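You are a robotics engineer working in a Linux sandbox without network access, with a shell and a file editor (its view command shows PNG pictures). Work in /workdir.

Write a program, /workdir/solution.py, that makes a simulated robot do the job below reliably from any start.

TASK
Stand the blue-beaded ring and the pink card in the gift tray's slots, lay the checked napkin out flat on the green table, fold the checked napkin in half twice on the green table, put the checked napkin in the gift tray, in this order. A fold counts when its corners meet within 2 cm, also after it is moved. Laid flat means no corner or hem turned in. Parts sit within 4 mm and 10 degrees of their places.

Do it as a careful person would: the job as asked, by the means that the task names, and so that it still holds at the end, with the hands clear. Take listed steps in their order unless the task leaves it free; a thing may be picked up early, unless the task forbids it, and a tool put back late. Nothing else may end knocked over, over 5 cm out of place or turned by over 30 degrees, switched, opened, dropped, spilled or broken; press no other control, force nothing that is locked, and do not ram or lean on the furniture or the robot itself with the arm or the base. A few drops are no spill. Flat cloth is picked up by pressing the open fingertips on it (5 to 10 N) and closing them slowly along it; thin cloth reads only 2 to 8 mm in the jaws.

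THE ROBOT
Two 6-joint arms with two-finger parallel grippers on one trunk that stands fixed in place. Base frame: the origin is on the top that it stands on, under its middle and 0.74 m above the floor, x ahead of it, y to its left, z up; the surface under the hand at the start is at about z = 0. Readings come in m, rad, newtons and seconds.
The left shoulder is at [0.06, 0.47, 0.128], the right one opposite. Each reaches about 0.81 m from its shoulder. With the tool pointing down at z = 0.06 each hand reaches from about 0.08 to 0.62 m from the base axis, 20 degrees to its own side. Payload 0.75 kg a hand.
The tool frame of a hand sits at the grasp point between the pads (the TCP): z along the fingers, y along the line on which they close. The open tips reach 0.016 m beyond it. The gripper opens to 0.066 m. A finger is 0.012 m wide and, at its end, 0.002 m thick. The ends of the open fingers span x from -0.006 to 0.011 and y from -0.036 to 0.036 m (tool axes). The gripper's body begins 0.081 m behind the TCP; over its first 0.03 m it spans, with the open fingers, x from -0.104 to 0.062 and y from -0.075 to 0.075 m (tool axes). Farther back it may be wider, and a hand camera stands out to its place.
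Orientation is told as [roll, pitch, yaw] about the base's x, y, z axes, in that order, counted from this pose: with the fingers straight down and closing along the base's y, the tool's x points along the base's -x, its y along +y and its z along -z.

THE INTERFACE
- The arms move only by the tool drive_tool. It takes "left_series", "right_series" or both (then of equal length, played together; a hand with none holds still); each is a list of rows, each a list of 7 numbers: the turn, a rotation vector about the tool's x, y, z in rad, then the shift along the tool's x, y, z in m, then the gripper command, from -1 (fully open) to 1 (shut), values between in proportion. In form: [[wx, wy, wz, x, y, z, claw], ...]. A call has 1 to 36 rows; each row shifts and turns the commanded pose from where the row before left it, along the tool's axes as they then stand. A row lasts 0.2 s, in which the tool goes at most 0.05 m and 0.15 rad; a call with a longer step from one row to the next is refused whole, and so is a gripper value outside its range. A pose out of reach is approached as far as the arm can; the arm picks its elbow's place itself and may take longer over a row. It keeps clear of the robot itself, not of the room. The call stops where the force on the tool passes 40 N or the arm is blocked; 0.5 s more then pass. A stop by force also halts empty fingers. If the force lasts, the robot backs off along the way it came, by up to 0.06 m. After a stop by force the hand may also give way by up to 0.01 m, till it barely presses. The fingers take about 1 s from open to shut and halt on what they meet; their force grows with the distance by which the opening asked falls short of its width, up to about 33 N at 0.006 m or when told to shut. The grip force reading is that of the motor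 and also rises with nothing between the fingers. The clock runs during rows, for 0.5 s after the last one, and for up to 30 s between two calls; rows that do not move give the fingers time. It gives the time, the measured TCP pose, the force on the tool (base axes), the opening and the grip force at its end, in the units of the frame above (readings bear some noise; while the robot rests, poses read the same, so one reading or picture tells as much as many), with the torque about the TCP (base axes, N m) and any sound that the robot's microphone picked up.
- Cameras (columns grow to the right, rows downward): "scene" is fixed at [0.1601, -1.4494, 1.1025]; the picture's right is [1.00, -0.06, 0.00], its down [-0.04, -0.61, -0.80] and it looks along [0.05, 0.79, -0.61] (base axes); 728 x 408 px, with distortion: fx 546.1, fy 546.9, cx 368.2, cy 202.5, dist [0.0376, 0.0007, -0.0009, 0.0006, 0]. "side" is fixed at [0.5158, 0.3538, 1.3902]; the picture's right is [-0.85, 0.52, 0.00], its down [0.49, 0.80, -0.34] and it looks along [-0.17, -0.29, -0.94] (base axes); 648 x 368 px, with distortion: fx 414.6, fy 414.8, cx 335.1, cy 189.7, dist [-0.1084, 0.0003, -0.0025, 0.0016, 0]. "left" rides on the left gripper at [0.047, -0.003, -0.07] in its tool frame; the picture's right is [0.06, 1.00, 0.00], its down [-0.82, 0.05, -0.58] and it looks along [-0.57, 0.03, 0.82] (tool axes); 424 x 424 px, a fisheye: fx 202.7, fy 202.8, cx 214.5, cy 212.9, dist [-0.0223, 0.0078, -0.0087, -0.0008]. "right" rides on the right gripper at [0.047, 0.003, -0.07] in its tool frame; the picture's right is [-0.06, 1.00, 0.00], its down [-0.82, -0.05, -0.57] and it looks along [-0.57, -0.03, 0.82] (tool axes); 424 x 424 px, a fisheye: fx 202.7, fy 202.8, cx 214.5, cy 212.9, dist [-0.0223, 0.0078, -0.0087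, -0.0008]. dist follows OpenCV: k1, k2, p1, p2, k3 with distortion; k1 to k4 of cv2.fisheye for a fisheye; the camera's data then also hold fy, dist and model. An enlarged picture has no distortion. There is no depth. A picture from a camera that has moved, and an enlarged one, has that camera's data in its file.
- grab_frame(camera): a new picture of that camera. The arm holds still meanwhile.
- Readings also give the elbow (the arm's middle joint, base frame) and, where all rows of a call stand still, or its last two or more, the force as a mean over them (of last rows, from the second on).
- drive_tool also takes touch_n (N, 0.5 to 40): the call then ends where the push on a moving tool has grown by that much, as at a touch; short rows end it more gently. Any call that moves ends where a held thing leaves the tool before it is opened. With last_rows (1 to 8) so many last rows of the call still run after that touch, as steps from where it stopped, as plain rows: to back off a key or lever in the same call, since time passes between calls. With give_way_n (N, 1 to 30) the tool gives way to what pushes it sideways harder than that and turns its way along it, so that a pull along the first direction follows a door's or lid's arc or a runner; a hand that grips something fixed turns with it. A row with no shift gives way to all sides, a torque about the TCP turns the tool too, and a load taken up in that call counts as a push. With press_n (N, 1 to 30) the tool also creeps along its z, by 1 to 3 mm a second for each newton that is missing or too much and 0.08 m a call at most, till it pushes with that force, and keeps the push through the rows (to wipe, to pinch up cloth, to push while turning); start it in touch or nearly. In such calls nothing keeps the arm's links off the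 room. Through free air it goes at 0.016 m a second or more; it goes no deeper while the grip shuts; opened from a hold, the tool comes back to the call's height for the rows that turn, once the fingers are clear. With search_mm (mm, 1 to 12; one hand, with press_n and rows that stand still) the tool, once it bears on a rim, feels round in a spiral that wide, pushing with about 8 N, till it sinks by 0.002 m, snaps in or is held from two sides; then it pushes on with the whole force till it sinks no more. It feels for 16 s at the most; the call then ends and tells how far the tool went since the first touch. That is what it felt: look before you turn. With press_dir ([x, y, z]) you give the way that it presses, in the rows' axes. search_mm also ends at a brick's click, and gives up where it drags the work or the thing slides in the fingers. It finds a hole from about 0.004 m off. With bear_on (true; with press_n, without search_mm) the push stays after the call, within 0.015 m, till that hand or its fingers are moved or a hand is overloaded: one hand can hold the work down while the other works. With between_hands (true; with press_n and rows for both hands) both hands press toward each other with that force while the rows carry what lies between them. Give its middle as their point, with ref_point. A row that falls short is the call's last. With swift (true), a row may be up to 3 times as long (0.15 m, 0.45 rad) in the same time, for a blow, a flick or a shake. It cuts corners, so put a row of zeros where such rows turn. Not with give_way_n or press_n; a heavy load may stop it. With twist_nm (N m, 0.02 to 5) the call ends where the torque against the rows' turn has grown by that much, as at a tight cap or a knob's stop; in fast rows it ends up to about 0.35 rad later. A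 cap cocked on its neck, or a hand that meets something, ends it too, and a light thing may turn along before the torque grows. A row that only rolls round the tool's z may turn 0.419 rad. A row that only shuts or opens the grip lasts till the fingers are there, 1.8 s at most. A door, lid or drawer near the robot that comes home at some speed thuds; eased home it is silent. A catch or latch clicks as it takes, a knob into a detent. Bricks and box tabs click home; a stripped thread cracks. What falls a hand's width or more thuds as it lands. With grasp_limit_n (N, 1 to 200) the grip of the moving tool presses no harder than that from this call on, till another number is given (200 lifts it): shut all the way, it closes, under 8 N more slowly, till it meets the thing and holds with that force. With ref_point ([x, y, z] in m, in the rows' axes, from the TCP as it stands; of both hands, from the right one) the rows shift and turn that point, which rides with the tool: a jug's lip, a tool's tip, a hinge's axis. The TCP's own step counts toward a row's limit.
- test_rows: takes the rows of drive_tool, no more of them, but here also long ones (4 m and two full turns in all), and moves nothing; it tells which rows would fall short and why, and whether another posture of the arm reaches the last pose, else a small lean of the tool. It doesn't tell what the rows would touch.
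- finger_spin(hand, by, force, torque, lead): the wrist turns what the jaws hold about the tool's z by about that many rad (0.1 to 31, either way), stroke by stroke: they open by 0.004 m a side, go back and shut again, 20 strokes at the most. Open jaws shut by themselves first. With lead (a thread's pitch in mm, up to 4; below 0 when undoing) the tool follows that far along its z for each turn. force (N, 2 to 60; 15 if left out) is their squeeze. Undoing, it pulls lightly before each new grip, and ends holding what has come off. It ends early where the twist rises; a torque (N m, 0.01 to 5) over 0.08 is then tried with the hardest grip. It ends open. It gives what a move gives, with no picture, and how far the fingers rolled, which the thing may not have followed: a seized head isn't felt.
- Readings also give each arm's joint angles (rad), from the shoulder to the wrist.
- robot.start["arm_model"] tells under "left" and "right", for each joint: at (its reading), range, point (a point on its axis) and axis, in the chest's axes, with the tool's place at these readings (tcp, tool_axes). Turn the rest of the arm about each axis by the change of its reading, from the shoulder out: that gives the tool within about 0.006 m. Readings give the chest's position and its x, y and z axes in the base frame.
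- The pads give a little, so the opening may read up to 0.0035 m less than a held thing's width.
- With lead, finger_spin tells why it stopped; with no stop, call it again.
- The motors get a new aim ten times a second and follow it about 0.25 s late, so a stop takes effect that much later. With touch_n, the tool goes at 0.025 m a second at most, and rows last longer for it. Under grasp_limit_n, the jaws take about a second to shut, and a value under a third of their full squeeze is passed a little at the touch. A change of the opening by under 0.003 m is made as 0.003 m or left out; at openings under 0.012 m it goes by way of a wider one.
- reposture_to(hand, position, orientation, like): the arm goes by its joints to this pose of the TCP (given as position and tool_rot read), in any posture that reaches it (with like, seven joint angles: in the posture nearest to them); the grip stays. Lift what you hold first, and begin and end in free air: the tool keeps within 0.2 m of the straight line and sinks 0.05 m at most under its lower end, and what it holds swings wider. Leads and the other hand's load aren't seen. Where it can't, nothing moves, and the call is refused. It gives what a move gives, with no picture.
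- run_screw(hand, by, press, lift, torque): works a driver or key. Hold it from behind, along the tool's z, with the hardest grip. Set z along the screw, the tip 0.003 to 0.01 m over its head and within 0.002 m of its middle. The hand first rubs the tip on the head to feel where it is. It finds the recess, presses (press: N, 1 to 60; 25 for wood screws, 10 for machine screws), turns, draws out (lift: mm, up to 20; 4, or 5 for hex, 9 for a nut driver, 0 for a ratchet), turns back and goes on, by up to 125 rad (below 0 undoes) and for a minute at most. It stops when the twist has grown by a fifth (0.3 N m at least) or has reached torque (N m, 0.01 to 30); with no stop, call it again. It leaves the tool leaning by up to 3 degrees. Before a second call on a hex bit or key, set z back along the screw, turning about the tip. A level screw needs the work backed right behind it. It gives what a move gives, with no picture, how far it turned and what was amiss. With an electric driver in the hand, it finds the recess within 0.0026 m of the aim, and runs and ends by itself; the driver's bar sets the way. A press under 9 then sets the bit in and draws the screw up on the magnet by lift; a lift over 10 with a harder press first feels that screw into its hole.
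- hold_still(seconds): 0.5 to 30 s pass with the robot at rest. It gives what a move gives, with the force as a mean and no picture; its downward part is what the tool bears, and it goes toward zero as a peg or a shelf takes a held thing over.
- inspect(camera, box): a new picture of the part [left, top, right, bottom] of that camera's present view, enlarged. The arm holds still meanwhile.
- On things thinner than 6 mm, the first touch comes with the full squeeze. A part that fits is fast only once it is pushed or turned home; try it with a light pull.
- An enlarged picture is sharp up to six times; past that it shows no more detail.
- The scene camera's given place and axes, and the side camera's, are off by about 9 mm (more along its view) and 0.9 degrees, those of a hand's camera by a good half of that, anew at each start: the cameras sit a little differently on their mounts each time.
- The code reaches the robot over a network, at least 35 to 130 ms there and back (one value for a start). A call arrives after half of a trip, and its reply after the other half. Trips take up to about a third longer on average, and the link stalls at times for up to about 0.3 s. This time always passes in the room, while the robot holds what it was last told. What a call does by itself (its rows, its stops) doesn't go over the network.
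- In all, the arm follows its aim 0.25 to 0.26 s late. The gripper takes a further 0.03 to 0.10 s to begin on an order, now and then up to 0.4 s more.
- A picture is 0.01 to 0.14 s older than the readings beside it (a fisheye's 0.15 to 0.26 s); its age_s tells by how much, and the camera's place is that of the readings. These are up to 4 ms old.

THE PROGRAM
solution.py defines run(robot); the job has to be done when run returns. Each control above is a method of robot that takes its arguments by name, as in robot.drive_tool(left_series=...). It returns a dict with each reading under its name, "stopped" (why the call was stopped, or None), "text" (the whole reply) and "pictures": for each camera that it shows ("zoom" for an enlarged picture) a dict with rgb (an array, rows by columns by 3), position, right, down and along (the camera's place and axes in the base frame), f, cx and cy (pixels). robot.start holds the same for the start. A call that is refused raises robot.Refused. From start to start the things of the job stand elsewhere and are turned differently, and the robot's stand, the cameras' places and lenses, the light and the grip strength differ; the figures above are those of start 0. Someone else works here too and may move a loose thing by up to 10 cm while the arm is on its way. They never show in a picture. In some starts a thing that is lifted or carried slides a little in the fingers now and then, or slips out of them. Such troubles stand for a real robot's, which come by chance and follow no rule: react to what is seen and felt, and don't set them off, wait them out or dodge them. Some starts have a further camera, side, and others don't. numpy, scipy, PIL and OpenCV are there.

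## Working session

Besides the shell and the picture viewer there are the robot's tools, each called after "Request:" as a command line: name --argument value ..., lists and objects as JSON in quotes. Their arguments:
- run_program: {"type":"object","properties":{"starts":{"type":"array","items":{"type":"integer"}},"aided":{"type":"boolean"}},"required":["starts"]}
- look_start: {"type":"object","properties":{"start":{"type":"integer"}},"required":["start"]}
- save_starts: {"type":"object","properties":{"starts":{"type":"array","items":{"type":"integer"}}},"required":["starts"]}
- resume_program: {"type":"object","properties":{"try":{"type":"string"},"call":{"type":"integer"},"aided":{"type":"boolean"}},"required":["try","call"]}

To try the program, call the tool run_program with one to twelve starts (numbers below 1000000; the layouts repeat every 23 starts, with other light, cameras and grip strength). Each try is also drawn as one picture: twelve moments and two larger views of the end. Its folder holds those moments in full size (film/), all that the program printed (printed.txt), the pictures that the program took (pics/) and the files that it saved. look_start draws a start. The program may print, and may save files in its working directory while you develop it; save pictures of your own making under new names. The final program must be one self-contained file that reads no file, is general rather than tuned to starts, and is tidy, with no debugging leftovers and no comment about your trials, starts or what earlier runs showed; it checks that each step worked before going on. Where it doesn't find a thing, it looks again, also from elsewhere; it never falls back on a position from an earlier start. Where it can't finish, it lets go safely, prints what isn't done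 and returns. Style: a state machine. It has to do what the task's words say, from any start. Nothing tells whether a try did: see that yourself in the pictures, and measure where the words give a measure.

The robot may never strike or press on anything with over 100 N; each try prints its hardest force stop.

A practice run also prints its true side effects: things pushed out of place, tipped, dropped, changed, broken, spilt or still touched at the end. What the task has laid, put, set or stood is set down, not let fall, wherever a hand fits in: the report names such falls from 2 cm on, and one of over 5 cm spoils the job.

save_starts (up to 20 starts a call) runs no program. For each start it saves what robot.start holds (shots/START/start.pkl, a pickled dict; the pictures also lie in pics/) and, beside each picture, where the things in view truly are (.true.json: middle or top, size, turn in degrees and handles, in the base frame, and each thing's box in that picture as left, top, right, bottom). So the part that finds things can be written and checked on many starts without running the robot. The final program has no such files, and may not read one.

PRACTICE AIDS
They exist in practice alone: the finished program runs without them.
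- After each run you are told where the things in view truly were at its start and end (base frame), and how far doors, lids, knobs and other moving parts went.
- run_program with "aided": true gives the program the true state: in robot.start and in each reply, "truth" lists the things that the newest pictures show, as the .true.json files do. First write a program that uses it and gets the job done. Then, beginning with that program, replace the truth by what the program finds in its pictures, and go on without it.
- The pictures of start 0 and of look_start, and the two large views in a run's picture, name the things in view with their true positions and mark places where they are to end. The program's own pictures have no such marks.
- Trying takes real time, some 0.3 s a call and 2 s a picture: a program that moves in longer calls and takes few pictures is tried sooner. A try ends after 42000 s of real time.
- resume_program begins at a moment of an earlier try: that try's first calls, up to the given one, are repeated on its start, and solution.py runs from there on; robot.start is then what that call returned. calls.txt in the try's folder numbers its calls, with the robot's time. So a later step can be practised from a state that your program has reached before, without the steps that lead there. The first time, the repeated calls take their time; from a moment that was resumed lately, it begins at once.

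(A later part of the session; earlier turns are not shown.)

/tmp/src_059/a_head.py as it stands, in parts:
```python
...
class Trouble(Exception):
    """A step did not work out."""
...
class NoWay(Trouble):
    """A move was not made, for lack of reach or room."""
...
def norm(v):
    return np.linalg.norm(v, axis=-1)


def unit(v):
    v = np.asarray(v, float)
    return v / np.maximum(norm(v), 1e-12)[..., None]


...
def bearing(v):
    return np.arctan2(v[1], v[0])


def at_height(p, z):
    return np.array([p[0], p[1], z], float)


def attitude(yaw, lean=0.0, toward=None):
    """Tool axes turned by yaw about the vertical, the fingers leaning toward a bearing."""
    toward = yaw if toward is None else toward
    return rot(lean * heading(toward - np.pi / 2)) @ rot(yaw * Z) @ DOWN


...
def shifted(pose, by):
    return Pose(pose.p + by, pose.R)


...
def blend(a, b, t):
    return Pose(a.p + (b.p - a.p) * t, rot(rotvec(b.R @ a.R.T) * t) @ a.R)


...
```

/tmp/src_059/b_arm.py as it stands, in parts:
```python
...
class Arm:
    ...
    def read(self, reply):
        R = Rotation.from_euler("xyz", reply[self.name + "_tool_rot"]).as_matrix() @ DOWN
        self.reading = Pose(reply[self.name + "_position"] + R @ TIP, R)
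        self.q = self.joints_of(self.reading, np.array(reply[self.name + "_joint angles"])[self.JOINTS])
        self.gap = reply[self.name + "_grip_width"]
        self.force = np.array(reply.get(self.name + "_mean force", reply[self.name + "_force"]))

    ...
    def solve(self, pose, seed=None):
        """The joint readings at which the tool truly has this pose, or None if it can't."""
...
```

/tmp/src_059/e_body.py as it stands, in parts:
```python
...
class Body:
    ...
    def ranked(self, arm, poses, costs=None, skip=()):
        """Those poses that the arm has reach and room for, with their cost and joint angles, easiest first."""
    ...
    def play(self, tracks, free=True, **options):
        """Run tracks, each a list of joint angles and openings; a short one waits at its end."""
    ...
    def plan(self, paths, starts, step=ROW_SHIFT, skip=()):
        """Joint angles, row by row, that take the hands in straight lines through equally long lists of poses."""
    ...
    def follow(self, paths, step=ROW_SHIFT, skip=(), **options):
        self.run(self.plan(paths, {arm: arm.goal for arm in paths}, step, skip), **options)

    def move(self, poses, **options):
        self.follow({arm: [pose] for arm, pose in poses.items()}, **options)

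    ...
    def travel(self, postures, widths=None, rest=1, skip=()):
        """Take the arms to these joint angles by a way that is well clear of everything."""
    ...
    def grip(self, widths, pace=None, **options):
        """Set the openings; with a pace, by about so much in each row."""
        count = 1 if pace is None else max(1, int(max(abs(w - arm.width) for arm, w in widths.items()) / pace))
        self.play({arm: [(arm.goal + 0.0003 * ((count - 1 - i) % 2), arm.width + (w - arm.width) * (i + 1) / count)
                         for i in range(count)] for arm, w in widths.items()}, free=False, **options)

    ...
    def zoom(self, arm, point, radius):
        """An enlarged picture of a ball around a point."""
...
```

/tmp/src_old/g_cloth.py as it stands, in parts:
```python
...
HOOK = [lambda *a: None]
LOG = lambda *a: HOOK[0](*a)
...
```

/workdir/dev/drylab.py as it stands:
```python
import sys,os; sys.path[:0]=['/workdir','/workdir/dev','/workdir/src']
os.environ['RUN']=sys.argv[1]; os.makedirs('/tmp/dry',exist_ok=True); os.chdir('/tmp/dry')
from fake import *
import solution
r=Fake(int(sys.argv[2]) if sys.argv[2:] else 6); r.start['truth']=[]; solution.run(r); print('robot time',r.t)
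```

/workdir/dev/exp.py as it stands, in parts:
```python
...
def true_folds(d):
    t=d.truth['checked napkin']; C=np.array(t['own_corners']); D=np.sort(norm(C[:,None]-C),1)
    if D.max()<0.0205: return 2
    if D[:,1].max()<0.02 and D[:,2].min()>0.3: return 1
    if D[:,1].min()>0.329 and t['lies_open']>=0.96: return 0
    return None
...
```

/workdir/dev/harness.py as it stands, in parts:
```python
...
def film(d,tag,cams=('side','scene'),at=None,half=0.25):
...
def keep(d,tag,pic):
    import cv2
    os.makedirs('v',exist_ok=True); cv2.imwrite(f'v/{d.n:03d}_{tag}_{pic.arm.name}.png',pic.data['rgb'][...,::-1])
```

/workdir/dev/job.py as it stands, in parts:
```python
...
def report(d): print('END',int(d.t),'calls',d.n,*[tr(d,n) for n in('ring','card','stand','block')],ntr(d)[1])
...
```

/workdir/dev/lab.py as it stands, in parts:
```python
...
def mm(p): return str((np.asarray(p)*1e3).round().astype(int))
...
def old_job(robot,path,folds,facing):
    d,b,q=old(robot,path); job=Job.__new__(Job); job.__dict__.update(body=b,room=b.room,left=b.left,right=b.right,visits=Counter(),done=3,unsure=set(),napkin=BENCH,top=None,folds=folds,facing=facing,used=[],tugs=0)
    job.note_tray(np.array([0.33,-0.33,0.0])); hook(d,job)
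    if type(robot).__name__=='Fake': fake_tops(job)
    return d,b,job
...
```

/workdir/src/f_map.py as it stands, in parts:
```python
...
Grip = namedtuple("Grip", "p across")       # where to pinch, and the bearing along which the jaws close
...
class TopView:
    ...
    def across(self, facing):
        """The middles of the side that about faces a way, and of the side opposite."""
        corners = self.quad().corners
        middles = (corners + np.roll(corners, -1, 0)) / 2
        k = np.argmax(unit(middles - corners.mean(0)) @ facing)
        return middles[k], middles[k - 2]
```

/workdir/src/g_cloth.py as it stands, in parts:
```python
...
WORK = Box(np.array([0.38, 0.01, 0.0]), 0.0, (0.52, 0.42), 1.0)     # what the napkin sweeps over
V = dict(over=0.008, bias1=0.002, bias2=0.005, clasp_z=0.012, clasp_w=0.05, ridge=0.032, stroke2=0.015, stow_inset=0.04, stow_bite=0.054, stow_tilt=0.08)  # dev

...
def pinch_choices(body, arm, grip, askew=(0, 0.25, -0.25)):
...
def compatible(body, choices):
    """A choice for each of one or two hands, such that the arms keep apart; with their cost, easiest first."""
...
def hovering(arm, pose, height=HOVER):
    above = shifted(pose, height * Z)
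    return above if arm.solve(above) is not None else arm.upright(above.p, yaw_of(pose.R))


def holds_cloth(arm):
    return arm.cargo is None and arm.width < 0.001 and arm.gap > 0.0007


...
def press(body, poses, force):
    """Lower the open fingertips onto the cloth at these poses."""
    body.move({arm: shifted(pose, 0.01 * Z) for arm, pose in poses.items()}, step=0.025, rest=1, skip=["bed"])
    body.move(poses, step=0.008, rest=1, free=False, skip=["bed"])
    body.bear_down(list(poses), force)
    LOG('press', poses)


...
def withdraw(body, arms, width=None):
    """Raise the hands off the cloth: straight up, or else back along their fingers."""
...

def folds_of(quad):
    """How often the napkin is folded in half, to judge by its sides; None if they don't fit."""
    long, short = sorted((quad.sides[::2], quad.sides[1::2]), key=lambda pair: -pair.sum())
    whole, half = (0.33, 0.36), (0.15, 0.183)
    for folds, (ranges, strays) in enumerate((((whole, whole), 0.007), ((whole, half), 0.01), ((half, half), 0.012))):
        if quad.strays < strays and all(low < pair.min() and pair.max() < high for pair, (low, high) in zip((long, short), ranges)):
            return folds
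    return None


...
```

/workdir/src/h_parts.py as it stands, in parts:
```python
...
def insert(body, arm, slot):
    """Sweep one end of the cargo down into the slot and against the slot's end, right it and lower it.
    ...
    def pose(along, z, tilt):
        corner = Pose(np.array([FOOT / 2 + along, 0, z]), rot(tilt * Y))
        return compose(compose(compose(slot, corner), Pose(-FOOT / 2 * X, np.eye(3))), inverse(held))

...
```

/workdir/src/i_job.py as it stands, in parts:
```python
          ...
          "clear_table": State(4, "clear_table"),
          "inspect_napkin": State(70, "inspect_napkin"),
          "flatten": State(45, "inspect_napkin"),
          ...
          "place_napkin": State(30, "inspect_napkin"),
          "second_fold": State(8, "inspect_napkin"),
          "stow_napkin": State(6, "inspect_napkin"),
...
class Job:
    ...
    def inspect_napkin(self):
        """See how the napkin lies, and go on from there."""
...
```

```bash
cd /workdir && cp -r src /tmp/src_064 && python - <<'E'
import re
s=open('src/g_cloth.py').read()
new='''
def rolled(way, roll, skew, sense):
    """Tool axes whose jaws close in the upright plane of a way; the fingers lean along it by roll, to its right by skew."""
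    return rot(-roll * np.cross(Z, way)) @ rot(-skew * way) @ attitude(bearing(way) + sense * np.pi / 2)


def page_path(hem, goal, skew, sense, last):
    """Poses of a hand that slips one finger under a hem, clasps it, and turns it over onto a goal."""
    way, length = unit(goal - hem), norm(goal - hem)
    centre = OPEN / 2 * np.array([np.cos(SCOOP), np.sin(SCOOP)]) + [V['depth'], V['low']]
    stops = [(centre[0] - 0.035, centre[1] + 0.04, SCOOP), (centre[0] - 0.03, centre[1], SCOOP), (*centre, SCOOP),
             (centre[0] - 0.009, centre[1] - 0.003, SCOOP), (0.04, 0.08, 0.8), (0.1, 0.135, 0.5), (length / 2, 0.15, 0.15),
             (length - 0.1, 0.125, last / 2), (length - 0.05, 0.06, last), (length - V['short'], V['end_z'], last)]
    return [Pose(at_height(hem + along * way, z), rolled(way, roll, skew, sense)) for along, z, roll in stops]


def plan_page(body, hem, goal):
    """The left hand's poses that turn a hem over onto a goal, and the right hand's pose that arches the hem up."""
    left, right, way = body.left, body.right, unit(goal - hem)
    arches = pinch_choices(body, right, Grip(hem + V['arch'] * way, bearing(way) + np.pi / 2), [0])
    for last, skew, sense in itertools.product((-0.5, -0.3, -0.1, 0.1), (0.3, 0.45, 0.6), (1, -1)):
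        path = page_path(hem, goal, skew, sense, last)
        try:
            entry = body.ranked(left, path[2:3])
            for _, choices in compatible(body, {left: entry, right: arches})[:1]:
                for poses in (path[1::-1], path[3:]):
                    body.plan({left: poses}, {left: entry[0].q}, skip=["arms"])
                LOG('page', last, skew, sense)
                return path, choices[right].pose
        except NoWay:
            continue
    raise NoWay("the napkin can't be folded where it lies")


def clasp_hem(body, path, arch):
    """The right hand arches the hem up, and the left one slips a finger under it and clasps it."""
    left, right = body.arms
    body.travel({left: left.solve(path[0]), right: right.solve(hovering(right, arch, 0.05))}, widths={left: OPEN, right: 0.064})
    body.move({left: path[1], right: shifted(arch, 0.02 * Z)}, step=0.012, rest=1)
    press(body, {right: arch}, V['arch_force'])
    body.grip({right: V['arch_width']}, pace=0.006)
    LOG('cloth', 'arched')
    body.move({left: path[2]}, step=0.006, rest=1, free=False)
    LOG('cloth', 'entered')
    body.play({left: [(left.solve(blend(*path[2:4], t), left.goal), (1 - t) * OPEN) for t in np.linspace(0, 1, 7)[1:]] + [
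        (left.solve(path[3], left.goal), 0.0)] * 2}, free=False)
    LOG('cloth', 'clasped')
    body.grip({right: 0.064}, pace=0.008)
    withdraw(body, [right])
    if not holds_cloth(left):
        raise Trouble("the clasp of the hem came up empty")


def tap(body, grips):
    """Press the open fingertips on the cloth."""
    for _, choices in compatible(body, {arm: pinch_choices(body, arm, grip) for arm, grip in grips.items()})[:1]:
        poses = {arm: choice.pose for arm, choice in choices.items()}
        body.travel({arm: arm.solve(hovering(arm, pose, 0.05)) for arm, pose in poses.items()}, widths=dict.fromkeys(poses, OPEN))
        press(body, poses, 6)
        return withdraw(body, list(poses))
    raise NoWay("the fold is out of reach")


def fold_over(body, hem, goal):
    left, right = body.arms
    path, arch = plan_page(body, hem, goal)
    clasp_hem(body, path, arch)
    body.travel({right: right.parked})
    body.follow({left: path[4:7]}, step=0.02, free=False)
    LOG('cloth', 'aloft')
    body.follow({left: path[7:]}, step=0.015, rest=1, free=False)
    LOG('cloth', 'turned')
    return path

'''
s=s.replace('\n\ndef folds_of(quad):',"\n"+new+'\ndef folds_of(quad):')
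s=s.replace("V = dict(","SCOOP = 0.95                # lean of the fingers when one of them slips under a hem\nV = dict(depth=0.014, low=0.008, short=0.028, end_z=0.02, arch=0.08, arch_force=8, arch_width=0.04, ")
open('src/g_cloth.py','w').write(s)
E
cat > solution.py <<'E'
import sys; sys.path.insert(0,'/workdir/dev')
from clasp import *
@guarded
def run(robot):
    d,b,job=old_job(robot,'/workdir/runs/012_start6/fold0.pkl',1,X)
    L,R=b.arms; log0=HOOK[0]
    def log(tag,*a):
        if tag=='page': print(tag,*a)
        if tag=='cloth' and d.truth:
            if a[0] in('arched','entered','clasped'): keep(d,a[0],b.zoom(L,L.pose.p-0.02*Z,0.06))
            film(d,a[0],('scene',),[0.33,0.03,0.04],0.2); print(' ',d.n,a[0],mm(L.pose.p),L.gap,mm(R.pose.p),R.gap,'|',*map(mm,d.truth['checked napkin']['own_corners'])); return
        log0(tag,*a)
    HOOK[0]=log
    Job.station=lambda s:(np.array([0.33,0.05,0]),Y); Job.finish=lambda s:None
    i_job.STATES['second_fold']=State(0,None)
    job.run('inspect_napkin')
    far,near=job.top.across(X); print(mm(near),mm(far))
    path=fold_over(b,near,far); u=unit(far-near)
    tap(b,{R:Grip((near+far)/2+0.032*u,bearing(u)+np.pi/2)}); LOG('cloth','tapped')
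    b.grip({L:OPEN},pace=0.01); LOG('cloth','opened'); withdraw(b,[L])
    job.folds=2; job.napkin=far-0.085*u; job.inspect_napkin(); LOG('cloth','end'); report(d)
E
python dev/drylab.py 65 2>&1 | tail -8
```

```text
state inspect_napkin
state place_napkin
state inspect_napkin
[160  50   2] [500  50   2]
FAIL NoWay("the napkin can't be folded where it lies") plan_page:490<fold_over:524<run:18
robot time 12.200000000000001
```

```bash
cd /workdir; ls; wc -l src/*; cat solution.py
```

```text
dev
mont.py
pics
runs
shots
show_truth.py
solution.py
src
start0
      0 src/__pycache__
    135 src/a_head.py
    198 src/b_arm.py
    127 src/c_picture.py
    166 src/d_calib.py
    251 src/e_body.py
    186 src/f_map.py
    308 src/f_things.py
    580 src/g_cloth.py
    511 src/h_parts.py
    331 src/i_job.py
   2793 total
import sys; sys.path.insert(0,'/workdir/dev')
from clasp import *
@guarded
def run(robot):
    d,b,job=old_job(robot,'/workdir/runs/012_start6/fold0.pkl',1,X)
    L,R=b.arms; log0=HOOK[0]
    def log(tag,*a):
        if tag=='page': print(tag,*a)
        if tag=='cloth' and d.truth:
            if a[0] in('arched','entered','clasped'): keep(d,a[0],b.zoom(L,L.pose.p-0.02*Z,0.06))
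            film(d,a[0],('scene',),[0.33,0.03,0.04],0.2); print(' ',d.n,a[0],mm(L.pose.p),L.gap,mm(R.pose.p),R.gap,'|',*map(mm,d.truth['checked napkin']['own_corners'])); return
        log0(tag,*a)
    HOOK[0]=log
    Job.station=lambda s:(np.array([0.33,0.05,0]),Y); Job.finish=lambda s:None
    i_job.STATES['second_fold']=State(0,None)
    job.run('inspect_napkin')
    far,near=job.top.across(X); print(mm(near),mm(far))
    path=fold_over(b,near,far); u=unit(far-near)
    tap(b,{R:Grip((near+far)/2+0.032*u,bearing(u)+np.pi/2)}); LOG('cloth','tapped')
    b.grip({L:OPEN},pace=0.01); LOG('cloth','opened'); withdraw(b,[L])
    job.folds=2; job.napkin=far-0.085*u; job.inspect_napkin(); LOG('cloth','end'); report(d)wc: src/__pycache__: Is a directory
```

```bash
cd /workdir; cat src/g_cloth.py
```

```text
from f_map import *

# ---------------------------------------------------------------------------- handling the napkin

HOVER = 0.08
TOUCH = 0.005               # height of fingertips that just touch the cloth
DEEP_BITE = 0.048           # the jaws' opening for a pinch through all layers
BENCH = np.array([0.34, 0.0, 0.0])                      # where both hands work with ease
WORK = Box(np.array([0.38, 0.01, 0.0]), 0.0, (0.52, 0.42), 1.0)     # what the napkin sweeps over
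SCOOP = 0.95                # lean of the fingers when one of them slips under a hem
V = dict(depth=0.014, low=0.008, short=0.028, end_z=0.02, arch=0.08, arch_force=8, arch_width=0.04, over=0.008, bias1=0.002, bias2=0.005, clasp_z=0.012, clasp_w=0.05, ridge=0.032, stroke2=0.015, stow_inset=0.04, stow_bite=0.054, stow_tilt=0.08)  # dev


def overview(body, centre):
    """Look at the table round a point, with each hand that gets near enough."""
    postures, lookers = {arm: arm.parked for arm in body.arms}, []
    for arm in body.arms:
        poses, costs = [], []
        for out, aside, z in itertools.product((0, 0.05, 0.1, 0.17, 0.25, 0.35), (0.14, 0.2), (0.3, 0.34)):
            near = at_height(centre, z) + arm.side * aside * Y
            tip = near + out * unit(at_height(arm.shoulder - near, 0))
            aim = at_height(centre, 0) + arm.side * 0.05 * Y - tip
            poses.append(Pose(tip, attitude(bearing(tip - arm.shoulder), np.arctan2(norm(aim[:2]), z), bearing(aim))))
            costs.append(2 * norm(aim[:2]))
        for choice in body.ranked(arm, poses, costs):
            if body.clearance({**postures, arm: choice.q}) > 0.02:
                postures[arm] = choice.q
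                lookers.append(arm)
                break
    body.travel(postures, widths=dict.fromkeys(body.arms, OPEN))
    return [body.look(arm) for arm in lookers]


def see_napkin(body, near):
    """The napkin from above. It is looked for round a point first, and then all over the table."""
    for place in (near, BENCH, BENCH + 0.33 * Y, BENCH - 0.33 * Y, BENCH - 0.25 * X):
        try:
            top = TopView(overview(body, place), body.room)
        except Unseen:
            continue
        return top if norm(top.middle - place) < 0.12 else TopView(overview(body, top.middle), body.room)
    raise Trouble("the napkin is nowhere to be seen")


def level_choices(body, arm, tip, yaws, costs):
    """Poses at a point that have both fingertips level, easiest first."""
    out = tip - arm.shoulder
    ways = [(Pose(tip, attitude(yaw, lean)), cost) for yaw, cost in zip(yaws, costs)
            for lean in np.arange(-0.75, 0.76, 0.15) if lean * np.cos(yaw - bearing(out)) > -0.2 or norm(out[:2]) < 0.45]
    return body.ranked(arm, *zip(*ways), skip=["bed"])


def pinch_choices(body, arm, grip, askew=(0, 0.25, -0.25)):
    turns, width = np.tile(askew, 2), arm.width
    arm.width = DEEP_BITE
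    choices = level_choices(body, arm, at_height(grip.p, TOUCH),
                            grip.across + np.repeat([0.5, -0.5], len(askew)) * np.pi + turns, 1.5 * np.abs(turns))
    arm.width = width
    return choices


def compatible(body, choices):
    """A choice for each of one or two hands, such that the arms keep apart; with their cost, easiest first."""
    balls = {arm: [arm.balls(choice.q) for choice in choices[arm]] for arm in choices}
    sets = []
    for picks in itertools.product(*(zip(choices[arm], balls[arm]) for arm in choices)):
        chosen, hulls = zip(*picks)
        gap = gap_between(*hulls) - 0.012 if len(hulls) > 1 else 1.0
        if gap > 0:
            sets.append((sum(choice.cost for choice in chosen) + np.exp(-gap / 0.02), dict(zip(choices, chosen))))
    return sorted(sets, key=lambda option: option[0])


def hovering(arm, pose, height=HOVER):
    above = shifted(pose, height * Z)
    return above if arm.solve(above) is not None else arm.upright(above.p, yaw_of(pose.R))


def holds_cloth(arm):
    return arm.cargo is None and arm.width < 0.001 and arm.gap > 0.0007


def approach(body, poses, bite):
    """Take the hands to above these poses, any other hand out of the way."""
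    postures = {arm: arm.solve(hovering(arm, poses[arm])) if arm in poses else arm.parked for arm in body.arms}
    body.travel(postures, widths=dict.fromkeys(poses, bite))


def press(body, poses, force):
    """Lower the open fingertips onto the cloth at these poses."""
    body.move({arm: shifted(pose, 0.01 * Z) for arm, pose in poses.items()}, step=0.025, rest=1, skip=["bed"])
    body.move(poses, step=0.008, rest=1, free=False, skip=["bed"])
    body.bear_down(list(poses), force)
    LOG('press', poses)


def lift(body, arms, by=0.018):
    """Raise the shut jaws a little, and make sure that they hold the cloth."""
    for arm in arms:
        arm.push = np.zeros(3)
    body.move({arm: shifted(arm.aim, by * Z) for arm in arms}, step=0.004, free=False, skip=["bed"])
    LOG('lifted', arms)
    if not all(map(holds_cloth, arms)):
        raise Trouble("a pinch came up empty")


def pinch(body, poses, bite=BITE, ways=None):
    """Pinch the cloth up at these poses; with ways, only the finger that lies toward its hand's way moves."""
    starts = {arm: shifted(pose, bite / 2 * ways[arm]) for arm, pose in poses.items()} if ways else poses
    approach(body, starts, bite)
    press(body, starts, 4)
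    if ways:
        work_jaws(body, ways, 0.0)
    else:
        body.grip(dict.fromkeys(poses, 0.0), pace=0.006)
    LOG('shut', poses)
    lift(body, list(poses))


def work_jaws(body, ways, width):
    """Open or shut the jaws, slowly; of each hand only the finger that lies toward its way moves."""
    count = max(1, int(max(abs(width - arm.width) for arm in ways) / 0.007))
    widths = {arm: np.linspace(arm.width, width, count + 1)[1:] for arm in ways}
    paths = {arm: [shifted(arm.aim, way * (w - arm.width) / 2) for w in widths[arm]] for arm, way in ways.items()}
    plans = body.plan(paths, {arm: arm.goal for arm in ways}, skip=["bed"])
    body.play({arm: list(zip(plans[arm], widths[arm])) for arm in ways}, free=False)


def withdraw(body, arms, width=None):
    """Raise the hands off the cloth: straight up, or else back along their fingers."""
    for arm in arms:
        arm.push = np.zeros(3)
    for clear in (hovering, lambda arm, pose: backed(pose, HOVER), lambda arm, pose: arm.upright(pose.p + HOVER * Z, yaw_of(pose.R), 0.4)):
        try:
            return body.follow({arm: [shifted(arm.aim, 0.015 * Z), clear(arm, shifted(arm.aim, 0.005 * Z))] for arm in arms},
                               step=0.025, skip=["bed"], widths=width and dict.fromkeys(arms, width))
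        except NoWay:
            continue
    raise NoWay("the hands can't be raised")


def release(body, arms):
    body.grip(dict.fromkeys(arms, DEEP_BITE), pace=0.008)
    withdraw(body, arms)


def lean_of(pose):
    """The lean that attitude() takes to give a pose with level fingertips."""
    return np.arctan2(pose.R[:, 2] @ heading(yaw_of(pose.R)), -pose.R[2, 2])


def slide(body, grips, goal, turn, height=TOUCH, widen=0.0):
    """Press the open fingertips on the cloth, and slide it along the table till their middle is at a goal.

    On the way the hands turn round their middle, and move apart by a share of their distance."""
    middle = np.mean([grip.p for grip in grips.values()], axis=0)

    def tip(arm, t):
        return at_height(middle + t * (goal - middle) + (1 + t * widen) * rot(t * turn * Z) @ (grips[arm].p - middle), height)

    for _, firsts in compatible(body, {arm: pinch_choices(body, arm, grip)[:12] for arm, grip in grips.items()})[:16]:
        yaws = {arm: yaw_of(first.pose.R) for arm, first in firsts.items()}
        for _, lasts in compatible(body, {arm: level_choices(body, arm, tip(arm, 1), [yaws[arm] + turn], [0.0]) for arm in grips})[:2]:
            paths = {arm: [Pose(tip(arm, t), attitude(yaws[arm] + t * turn, (1 - t) * lean_of(firsts[arm].pose) + t * lean_of(last.pose)))
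                           for t in np.linspace(0, 1, 7)] for arm, last in lasts.items()}
            try:
                body.plan(paths, {arm: first.q for arm, first in firsts.items()}, skip=["arms"] * (len(grips) == 1))
            except NoWay:
                continue
            starts = {arm: path[0] for arm, path in paths.items()}
            approach(body, starts, DEEP_BITE if len(grips) > 1 else OPEN)
            press(body, starts, 4)
            body.follow({arm: [shifted(pose, (arm.aim.p[2] - height) * Z) for pose in path[1:]] for arm, path in paths.items()},
                        step=0.012, free=False)
            LOG('slid')
            return withdraw(body, list(grips))
    raise NoWay("the hands can't slide the napkin there")


def lower_cloth(body, arms):
    """Bring hands that hold the cloth down to the table: straight down, or else toward the bench."""
    for other in set(body.arms) - set(arms):
        body.travel({other: other.parked})
    offset = at_height(BENCH - np.mean([arm.pose.p for arm in arms], axis=0), 0)
    for share in (0.0, 0.5, 1.0):
        try:
            return body.move({arm: arm.upright(at_height(arm.pose.p + share * offset, 0.015), yaw_of(arm.pose.R), 0.3)
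                              for arm in arms}, step=0.025, free=False, skip=["bed"])
        except NoWay:
            continue


def carried(ways, least=0.0, spacing=0.08):
    """Upright poses along equally long lists of points and yaws, one list for each arm."""
    paths = {arm: [] for arm in ways}
    for k in range(len(next(iter(ways.values()))) - 1):
        count = int(max(norm(way[k + 1][0] - way[k][0]) for way in ways.values()) / spacing) + 1
        for arm, way in ways.items():
            (a, u), (b, v) = way[k:k + 2]
            paths[arm] += [arm.upright(a + (b - a) * t, u + (v - u) * t, least) for t in np.arange(1, count + 1) / count]
    return paths


def staleness(point, used):
    """How near a point is to places where pinches led nowhere."""
    return sum(np.exp(-(norm((point - other)[:2]) / 0.035) ** 2) for other in used)


def trail_lines(body, arm):
    """Where the far corner of a trailed napkin may come to lie, and the way it is trailed; best first."""
    x, y, angle = np.array(list(itertools.product(np.arange(0.2, 0.56, 0.03), np.arange(-0.12, 0.13, 0.03),
                                                  np.arange(0, 2 * np.pi, 0.15)))).T
    tails, alongs = np.c_[x, y, 0 * x], np.c_[np.cos(angle), np.sin(angle), 0 * x]
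    covered = (tails[:, None] + np.array([0, 0.13, 0.13, 0.28, 0.28, 0.45])[:, None] * alongs[:, None]
               + np.array([0, 0.11, -0.11, 0.07, -0.07, 0])[:, None] * np.cross(Z, alongs)[:, None])
    cost = (20 * np.maximum(0.035 - body.room.distance(covered).min(1), 0)
            + 8 * np.maximum(norm((covered[:, -1] - arm.shoulder)[:, :2]) - 0.58, 0)
            + 8 * np.maximum(norm((tails - arm.shoulder)[:, :2]) - 0.55, 0)
            + 8 * np.maximum(0.15 - covered[..., 0].min(1), 0) + 4 * norm(tails + 0.08 * alongs - [0.31, 0, 0]))
    return [(tails[i], alongs[i]) for i in np.argsort(cost)[:3]]


def plan_trail(body, top, used):
    """A pinch, and a path that lifts the napkin by it and trails it out across the table."""
    lines = {arm: trail_lines(body, arm) for arm in body.arms}
    for corner in sorted(top.corners(), key=lambda corner: 0.15 * staleness(corner.p - 0.04 * corner.outward, used)
                         - norm(corner.p - top.middle) - 0.1 * corner.true):
        grips = (Grip(corner.p - bite * corner.outward, bearing(corner.outward) + turn)
                 for bite in np.arange(0.03, 0.09, 0.004) for turn in (np.pi / 2, 0))
        grip = next(filter(top.has_room, grips), None)
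        for arm in sorted(body.arms, key=lambda arm: norm(corner.p - arm.shoulder) - 0.2 * arm.side) if grip else ():
            for choice, (tail, along) in itertools.product(pinch_choices(body, arm, grip)[:6], lines[arm]):
                yaw = yaw_of(choice.pose.R)
                last = yaw + wrap(bearing(along) - bearing(corner.outward))
                over = at_height((grip.p + top.middle) / 2, 0.2)
                way = [(at_height(grip.p, 0.03), yaw), (over, yaw), (at_height(top.middle, 0.47), (3 * yaw + last) / 4),
                       (at_height(tail - 0.03 * along, 0.49), last), (at_height(tail + 0.03 * along, 0.4), last),
                       (at_height(tail + 0.4 * along, 0.03), last), (at_height(tail + 0.43 * along, TOUCH + 0.003), last)]
                path = carried({arm: way})
                try:
                    body.plan(path, {arm: choice.q}, 0.08, skip=["arms", "bed"])
                    return {arm: choice.pose}, path
                except NoWay:
                    continue
    raise Trouble("no corner of the napkin is within reach")


class Lay:
    """Lifts the napkin by two points and lays it down behind the hands, which come down by a run toward the point edge.

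    So much cloth as hang is below them, and is dragged from its first touch on. In a neat lay they end with
    their fingertips level."""

    def __init__(self, body, choices, middle, turn, edge, hang, run, neat=True):
        self.body, self.edge, self.ahead, self.neat = body, edge, unit(run), neat
        self.poses = {arm: choice.pose for arm, choice in choices.items()}
        left, right = (self.poses[arm].p for arm in body.arms)
        self.span, angle, start = norm(left - right), bearing(left - right), (left + right) / 2
        self.yaws = {arm: yaw_of(pose.R) - angle for arm, pose in self.poses.items()}
        self.square, high = angle + turn, 1.25 * hang + 0.025
        aloft = at_height(edge - 0.5 * run, high)
        self.up = [(start + 0.02 * Z, angle), (at_height((start + middle) / 2, 0.5 * hang), angle),
                   (at_height((middle + aloft) / 2, high - 0.05), angle + turn / 2), (aloft, self.square)]
        self.down = self.up[-1:] + [(at_height(edge - share * run, z), self.square) for share, z in (
            (0.88, high), (0.96, high - 0.01), (0.99, high - 0.025), (1.0, hang + 0.035), (0.985, hang + 0.029),
            (0.95, hang + 0.023), (0.89, hang + 0.013), (0.65, 0.9 * hang), (0.42, 0.68 * hang), (0.2, 0.025 + 0.27 * hang))]
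        plans = body.plan(self.abreast(self.up, self.span), {arm: choice.q for arm, choice in choices.items()}, 0.033)
        self.descent(self.span, {arm: plan[-1] for arm, plan in plans.items()})

    def abreast(self, stops, span):
        """Paths of both hands, a span apart, through a list of their middle and the bearing from right to left."""
        return carried({arm: [(middle + arm.side * span / 2 * heading(angle), self.yaws[arm] + angle)
                              for middle, angle in stops] for arm in self.body.arms}, np.interp(span, (0.16, 0.28), (0.55, 0.0)))

    def descent(self, span, starts):
        """Joint angles that lay the cloth down, and leave room for a stroke ahead."""
        body = self.body
        if not self.neat:
            return body.plan(self.abreast(self.down + [(self.edge + 0.018 * Z, self.square)], span), starts, 0.028)
< truncated lines 280-288 >
... for arm, path in paths.items()},
                          {arm: plan[-1] for arm, plan in plans.items()})
                return plans
            except NoWay:
                continue
        raise NoWay("the hands can't lay the napkin down there")

    def apart(self):
        return norm(self.body.left.pose.p - self.body.right.pose.p)

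    def draw_taut(self, slack):
        """Part the hands by so much, or till the cloth holds them back; returns the span to keep."""
        for span in np.arange(self.span + 0.014, self.span + slack, 0.014):
            self.body.follow(self.abreast(self.up[-1:] * 2, span), step=0.004, free=False)
            if span - self.apart() > 0.008:
                return self.apart()
        return self.span + slack

    def run(self, slack=0.002):
        body = self.body
        body.follow(self.abreast(self.up, self.span), step=0.033, rest=1)
        taut = self.draw_taut(slack)
        LOG('taut', self.span, taut, self)
        for span in (taut, (taut + self.span) / 2, self.span):
            try:
                body.run(self.descent(span, {arm: arm.goal for arm in body.arms}), rest=1, free=False)
                LOG('laid')
                return
            except NoWay:
                continue
        raise NoWay("the hands can't lay the napkin down there")


def first_lay(options):
    """The cheapest of several lays, given by cost and arguments, that the arms can carry out; or None."""
    for _, arguments in sorted(options, key=lambda option: option[0])[:14]:
        try:
            return Lay(*arguments)
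        except NoWay:
            continue
    return None


def plan_spread(body, hem, middle):
    """A lay by a hem, with either hand at either of its ends and the hem leading the way; or None."""
    options, neat = [], hem.lengthwise and norm(hem.grips[0].p - hem.grips[1].p) > 0.24
    grips = [grip._replace(p=grip.p + hem.lengthwise * BITE / 2 * heading(grip.across)) for grip in hem.grips]
    for ends in (grips, grips[::-1]):
        turn = wrap(np.pi / 2 - bearing(ends[0].p - ends[1].p))
        ahead = -np.sign(X @ rot(turn * Z) @ hem.inward) * X
        if abs(turn) < 2.1:
            pairs = compatible(body, {arm: pinch_choices(body, arm, grip, [0] if neat else (0, 0.25, -0.25))[:14]
                                      for arm, grip in zip(body.arms, ends)})
            way = (0.35 * X + 0.145 * ahead, 0.28 + 0.02 * ahead[0], 0.41 * ahead, neat)
            options += [(cost + 0.3 * abs(turn) - ahead[0], (body, choices, middle, turn, *way)) for cost, choices in pairs[:7]]
    return first_lay(options)


def outward(poses):
    """For each of two hands, the way along its jaws that leads from the other one."""
    middle = np.mean([pose.p for pose in poses.values()], axis=0)
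    return {arm: pose.R[:, 1] * np.sign(pose.R[:, 1] @ (pose.p - middle)) for arm, pose in poses.items()}


def spread(body, lay, hem):
    """Lift the napkin by a hem, draw it taut and lay it out.

    After a neat lay, the outer fingers smooth the pinched corners out as the jaws open."""
    pinch(body, lay.poses, BITE, hem.lengthwise and outward(lay.poses))
    lay.run(max(SIDE + V['over'] - hem.length, 0.004) if lay.neat else 1.1 * SIDE - lay.span)
    if not lay.neat:
        return release(body, body.arms)
    body.bear_down(body.arms, 4)
    work_jaws(body, outward({arm: arm.aim for arm in body.arms}), BITE)
    LOG('cloth', 'opened')
    body.move({arm: shifted(arm.aim, 0.02 * lay.ahead) for arm in body.arms}, step=0.008, free=False)
    withdraw(body, body.arms)


def free_corner(body, corner, out, cut):
    """Turn out a corner that is tucked in by so much: draw it from the cloth, which the other hand pins."""
    for arm in sorted(body.arms, key=lambda arm: norm(corner - arm.shoulder)):
        other, pull = body.other(arm), (0.012 + cut) * out
        pulls = [choice for choice in pinch_choices(body, arm, Grip(corner - (0.013 + cut) * out, bearing(out)), [0])
                 if body.ranked(arm, [shifted(choice.pose, pull + z * Z) for z in (0, 0.02)])[1:]]
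        pins = [choice for turn in (0, np.pi / 2)
                for choice in pinch_choices(body, other, Grip(corner - 0.2 * out, bearing(out) + turn))[:6]]
        for _, choices in compatible(body, {arm: pulls, other: pins})[:1]:
            poses = {arm: choice.pose for arm, choice in choices.items()}
            approach(body, poses, 0.04)
            press(body, poses, 4)
            body.bear_down([other], 14)
            body.grip({arm: 0.0}, pace=0.006)
            LOG('cloth', 'nipped')
            arm.push = np.zeros(3)
            body.follow({arm: [shifted(arm.aim, 0.008 * Z + share * pull) for share in (0, 1)]}, step=0.004, free=False)
            LOG('cloth', 'pulled')
            body.grip({arm: 0.02})
            return withdraw(body, body.arms)
    raise NoWay("the tucked corner is out of reach")


def fold_grips(corners, along, inset):
    """Grips at the middles of those two sides of the napkin that run about along a direction."""
    k = np.argmax(np.abs(unit(np.roll(corners, -1, 0) - corners)[:2] @ along))
    a, b, c, d = np.roll(corners, -k, 0)
    first, second = (a + b) / 2, (c + d) / 2
    inward = unit(second - first)
    return [Grip(first + inset * inward, bearing(b - a)), Grip(second - inset * inward, bearing(c - d))]


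def lay_fold(body, lay, stroke):
    """Lift the pinched napkin so that it hangs in halves, and lay it down so.

    The rear fingers stay put as the jaws open, and then stroke the fold over."""
    lay.run()
    body.settle({arm: shifted(arm.aim, 0.003 * Z) for arm in body.arms}, 0.0015, 1)
    work_jaws(body, dict.fromkeys(body.arms, -X), 0.03)
    LOG('cloth', 'opened')
    body.move({arm: shifted(arm.aim, -stroke * X) for arm in body.arms}, step=0.008, free=False)
    LOG('stroked')
    withdraw(body, body.arms)


def fold_first(body, corners):
    """Fold the flat napkin by the middles of two sides; its open edge comes to face away from the robot."""
    options, grips = [], fold_grips(corners + V['bias1'] * X, X, 0.013)
    for ends in (grips, grips[::-1]):
        turn = wrap(np.pi / 2 - bearing(ends[0].p - ends[1].p), np.pi)
        pairs = compatible(body, {arm: pinch_choices(body, arm, grip, [0])[:14] for arm, grip in zip(body.arms, ends)})
        options += [(cost + 5 * x, (body, choices, corners.mean(0), turn, x * X, 0.146, -0.27 * X))
                    for cost, choices in pairs[:3] for x in (0.24, 0.27)]
    lay = first_lay(options)
    if lay is None:
        raise NoWay("the napkin can't be folded where it lies")
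    pinch(body, lay.poses, DEEP_BITE)
    lay_fold(body, lay, 0.03)


def fold_second(body, edge, spine):
    """Fold the halved napkin by the middles of its open edge, on the left, and of its spine.

    A pinch from above takes only the upper layer of an open edge. So the right hand first pushes both
    layers up into a ridge, and the left hand clasps that. The last fold comes to face the robot."""
    left, right, inward = body.left, body.right, unit(spine - edge)
    edge, spine = edge + V['bias2'] * X, spine + V['bias2'] * X
    clasp, ridge, far = (Pose(at_height(point + inset * inward, z), attitude(bearing(inward), lean)) for point, inset, z, lean in (
        (edge, 0.014, V['clasp_z'], 0.72), (edge, 0.06, TOUCH + 0.002, -0.55), (spine, -0.014, TOUCH + 0.002, -0.3)))
    choices = {arm: body.ranked(arm, [pose]) for arm, pose in ((left, clasp), (right, far))}
    if not all(choices.values()):
        raise NoWay("the napkin can't be folded where it lies")
    lay = Lay(body, {arm: found[0] for arm, found in choices.items()}, (edge + spine) / 2, wrap(-np.pi / 2 - bearing(inward)),
              np.array([0.25, 0.0, 0.004]), 0.146, -0.22 * X)
    ready = shifted(clasp, -0.04 * inward)
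    approach(body, {left: ready, right: ridge}, 0.064)
    body.move({left: ready, right: shifted(ridge, 0.025 * Z)}, step=0.025, widths={left: V['clasp_w']}, rest=1)
    press(body, {right: ridge}, 12)
    body.grip({right: V['ridge']}, pace=0.006)
    LOG('cloth', 'ridge')
    body.move({left: clasp}, step=0.008, rest=1)
    body.grip({left: 0.0}, pace=0.01)
    LOG('cloth', 'clasped')
    right.push = np.zeros(3)
    body.follow({right: [shifted(ridge, 0.025 * Z), shifted(far, 0.025 * Z)]}, step=0.02, widths={right: DEEP_BITE})
    press(body, {right: far}, 4)
    body.grip({right: 0.0}, pace=0.006)
    LOG('shut', [right])
    lift(body, body.arms, 0.014)
    LOG('cloth', 'both')
    lay_fold(body, lay, V['stroke2'])


def rolled(way, roll, skew, sense):
    """Tool axes whose jaws close in the upright plane of a way; the fingers lean along it by roll, to its right by skew."""
    return rot(-roll * np.cross(Z, way)) @ rot(-skew * way) @ attitude(bearing(way) + sense * np.pi / 2)


def page_path(hem, goal, skew, sense, last):
    """Poses of a hand that slips one finger under a hem, clasps it, and turns it over onto a goal."""
    way, length = unit(goal - hem), norm(goal - hem)
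    centre = OPEN / 2 * np.array([np.cos(SCOOP), np.sin(SCOOP)]) + [V['depth'], V['low']]
    stops = [(centre[0] - 0.035, centre[1] + 0.04, SCOOP), (centre[0] - 0.03, centre[1], SCOOP), (*centre, SCOOP),
             (centre[0] - 0.009, centre[1] - 0.003, SCOOP), (0.04, 0.08, 0.8), (0.1, 0.135, 0.5), (length / 2, 0.15, 0.15),
             (length - 0.1, 0.125, last / 2), (length - 0.05, 0.06, last), (length - V['short'], V['end_z'], last)]
    return [Pose(at_height(hem + along * way, z), rolled(way, roll, skew, sense)) for along, z, roll in stops]


def plan_page(body, hem, goal):
    """The left hand's poses that turn a hem over onto a goal, and the right hand's pose that arches the hem up."""
    left, right, way = body.left, body.right, unit(goal - hem)
    arches = pinch_choices(body, right, Grip(hem + V['arch'] * way, bearing(way) + np.pi / 2), [0])
    for last, skew, sense in itertools.product((-0.5, -0.3, -0.1, 0.1), (0.3, 0.45, 0.6), (1, -1)):
        path = page_path(hem, goal, skew, sense, last)
        try:
            entry = body.ranked(left, path[2:3])
            for _, choices in compatible(body, {left: entry, right: arches})[:1]:
                for poses in (path[1::-1], path[3:]):
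                    body.plan({left: poses}, {left: entry[0].q}, skip=["arms"])
                LOG('page', last, skew, sense)
                return path, choices[right].pose
        except NoWay:
            continue
    raise NoWay("the napkin can't be folded where it lies")


def clasp_hem(body, path, arch):
    """The right hand arches the hem up, and the left one slips a finger under it and clasps it."""
    left, right = body.arms
    body.travel({left: left.solve(path[0]), right: right.solve(hovering(right, arch, 0.05))}, widths={left: OPEN, right: 0.064})
    body.move({left: path[1], right: shifted(arch, 0.02 * Z)}, step=0.012, rest=1)
    press(body, {right: arch}, V['arch_force'])
    body.grip({right: V['arch_width']}, pace=0.006)
    LOG('cloth', 'arched')
    body.move({left: path[2]}, step=0.006, rest=1, free=False)
    LOG('cloth', 'entered')
    body.play({left: [(left.solve(blend(*path[2:4], t), left.goal), (1 - t) * OPEN) for t in np.linspace(0, 1, 7)[1:]] + [
        (left.solve(path[3], left.goal), 0.0)] * 2}, free=False)
    LOG('cloth', 'clasped')
    body.grip({right: 0.064}, pace=0.008)
    withdraw(body, [right])
    if not holds_cloth(left):
        raise Trouble("the clasp of the hem came up empty")


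def tap(body, grips):
    """Press the open fingertips on the cloth."""
    for _, choices in compatible(body, {arm: pinch_choices(body, arm, grip) for arm, grip in grips.items()})[:1]:
        poses = {arm: choice.pose for arm, choice in choices.items()}
        body.travel({arm: arm.solve(hovering(arm, pose, 0.05)) for arm, pose in poses.items()}, widths=dict.fromkeys(poses, OPEN))
        press(body, poses, 6)
        return withdraw(body, list(poses))
    raise NoWay("the fold is out of reach")


def fold_over(body, hem, goal):
    left, right = body.arms
    path, arch = plan_page(body, hem, goal)
    clasp_hem(body, path, arch)
    body.travel({right: right.parked})
    body.follow({left: path[4:7]}, step=0.02, free=False)
    LOG('cloth', 'aloft')
    body.follow({left: path[7:]}, step=0.015, rest=1, free=False)
    LOG('cloth', 'turned')
    return path


def folds_of(quad):
    """How often the napkin is folded in half, to judge by its sides; None if they don't fit."""
    long, short = sorted((quad.sides[::2], quad.sides[1::2]), key=lambda pair: -pair.sum())
    whole, half = (0.33, 0.36), (0.15, 0.183)
    for folds, (ranges, strays) in enumerate((((whole, whole), 0.007), ((whole, half), 0.01), ((half, half), 0.012))):
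        if quad.strays < strays and all(low < pair.min() and pair.max() < high for pair, (low, high) in zip((long, short), ranges)):
            return folds
    return None


def lies_in(top, bed):
    """Whether the folded napkin lies within the tray's bed, no larger than it was."""
    size = cv2.minAreaRect(top.outline[:, :2].astype(np.float32))[1]
    return box_distance(bed._replace(top=1.0), top.outline).max() < -0.002 and 0.11 < min(size) and max(size) < 0.19


def stow(body, fold, out, bed):
    """Take the folded napkin by the middle of its last fold, which faces out, and draw it over the tray's rim.

    One finger keeps all layers pinned while the other one pushes the fold up against it, and later lets it down."""
    arm, forward = body.right, heading(bed.yaw - np.pi / 2)
    inset, bite = V['stow_inset'], V['stow_bite']
    for choice in pinch_choices(body, arm, Grip(fold + (bite / 2 - inset) * out, bearing(out)), [0])[:6]:
        yaw = yaw_of(choice.pose.R)
        last, held = yaw + wrap(bearing(forward) - bearing(out)), fold - inset * out
        rest = Pose(at_height(bed.centre + (0.085 - inset) * forward, 0.018), attitude(last))
        way = [(at_height(held, 0.03), yaw), (at_height(held + 0.04 * out, 0.06), yaw)] + [
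            (at_height(bed.centre + along * forward, z), last) for along, z in ((-0.08, 0.06), (-0.02, 0.05))]
        path = {arm: carried({arm: way})[arm] + [shifted(rest, 0.008 * Z), rest]}
        try:
            body.plan(path, {arm: choice.q}, 0.08, skip=["arms", "bed"])
        except NoWay:
            continue
        tilt = rot(V['stow_tilt'] * np.cross(Z, out))
        start = {arm: Pose(choice.pose.p + 0.003 * Z, tilt @ choice.pose.R)}
        approach(body, start, bite)
        press(body, start, 6)
        work_jaws(body, {arm: out}, 0.0)
        LOG('shut', start)
        LOG('cloth', 'taken')
        lift(body, [arm])
        body.follow(path, step=0.02, free=False, skip=["bed"])
        LOG('cloth', 'drawn')
        body.bear_down([arm], 3)
        work_jaws(body, {arm: forward}, bite)
        return withdraw(body, [arm])
    raise NoWay("the folded napkin can't be brought to the tray from there")
```

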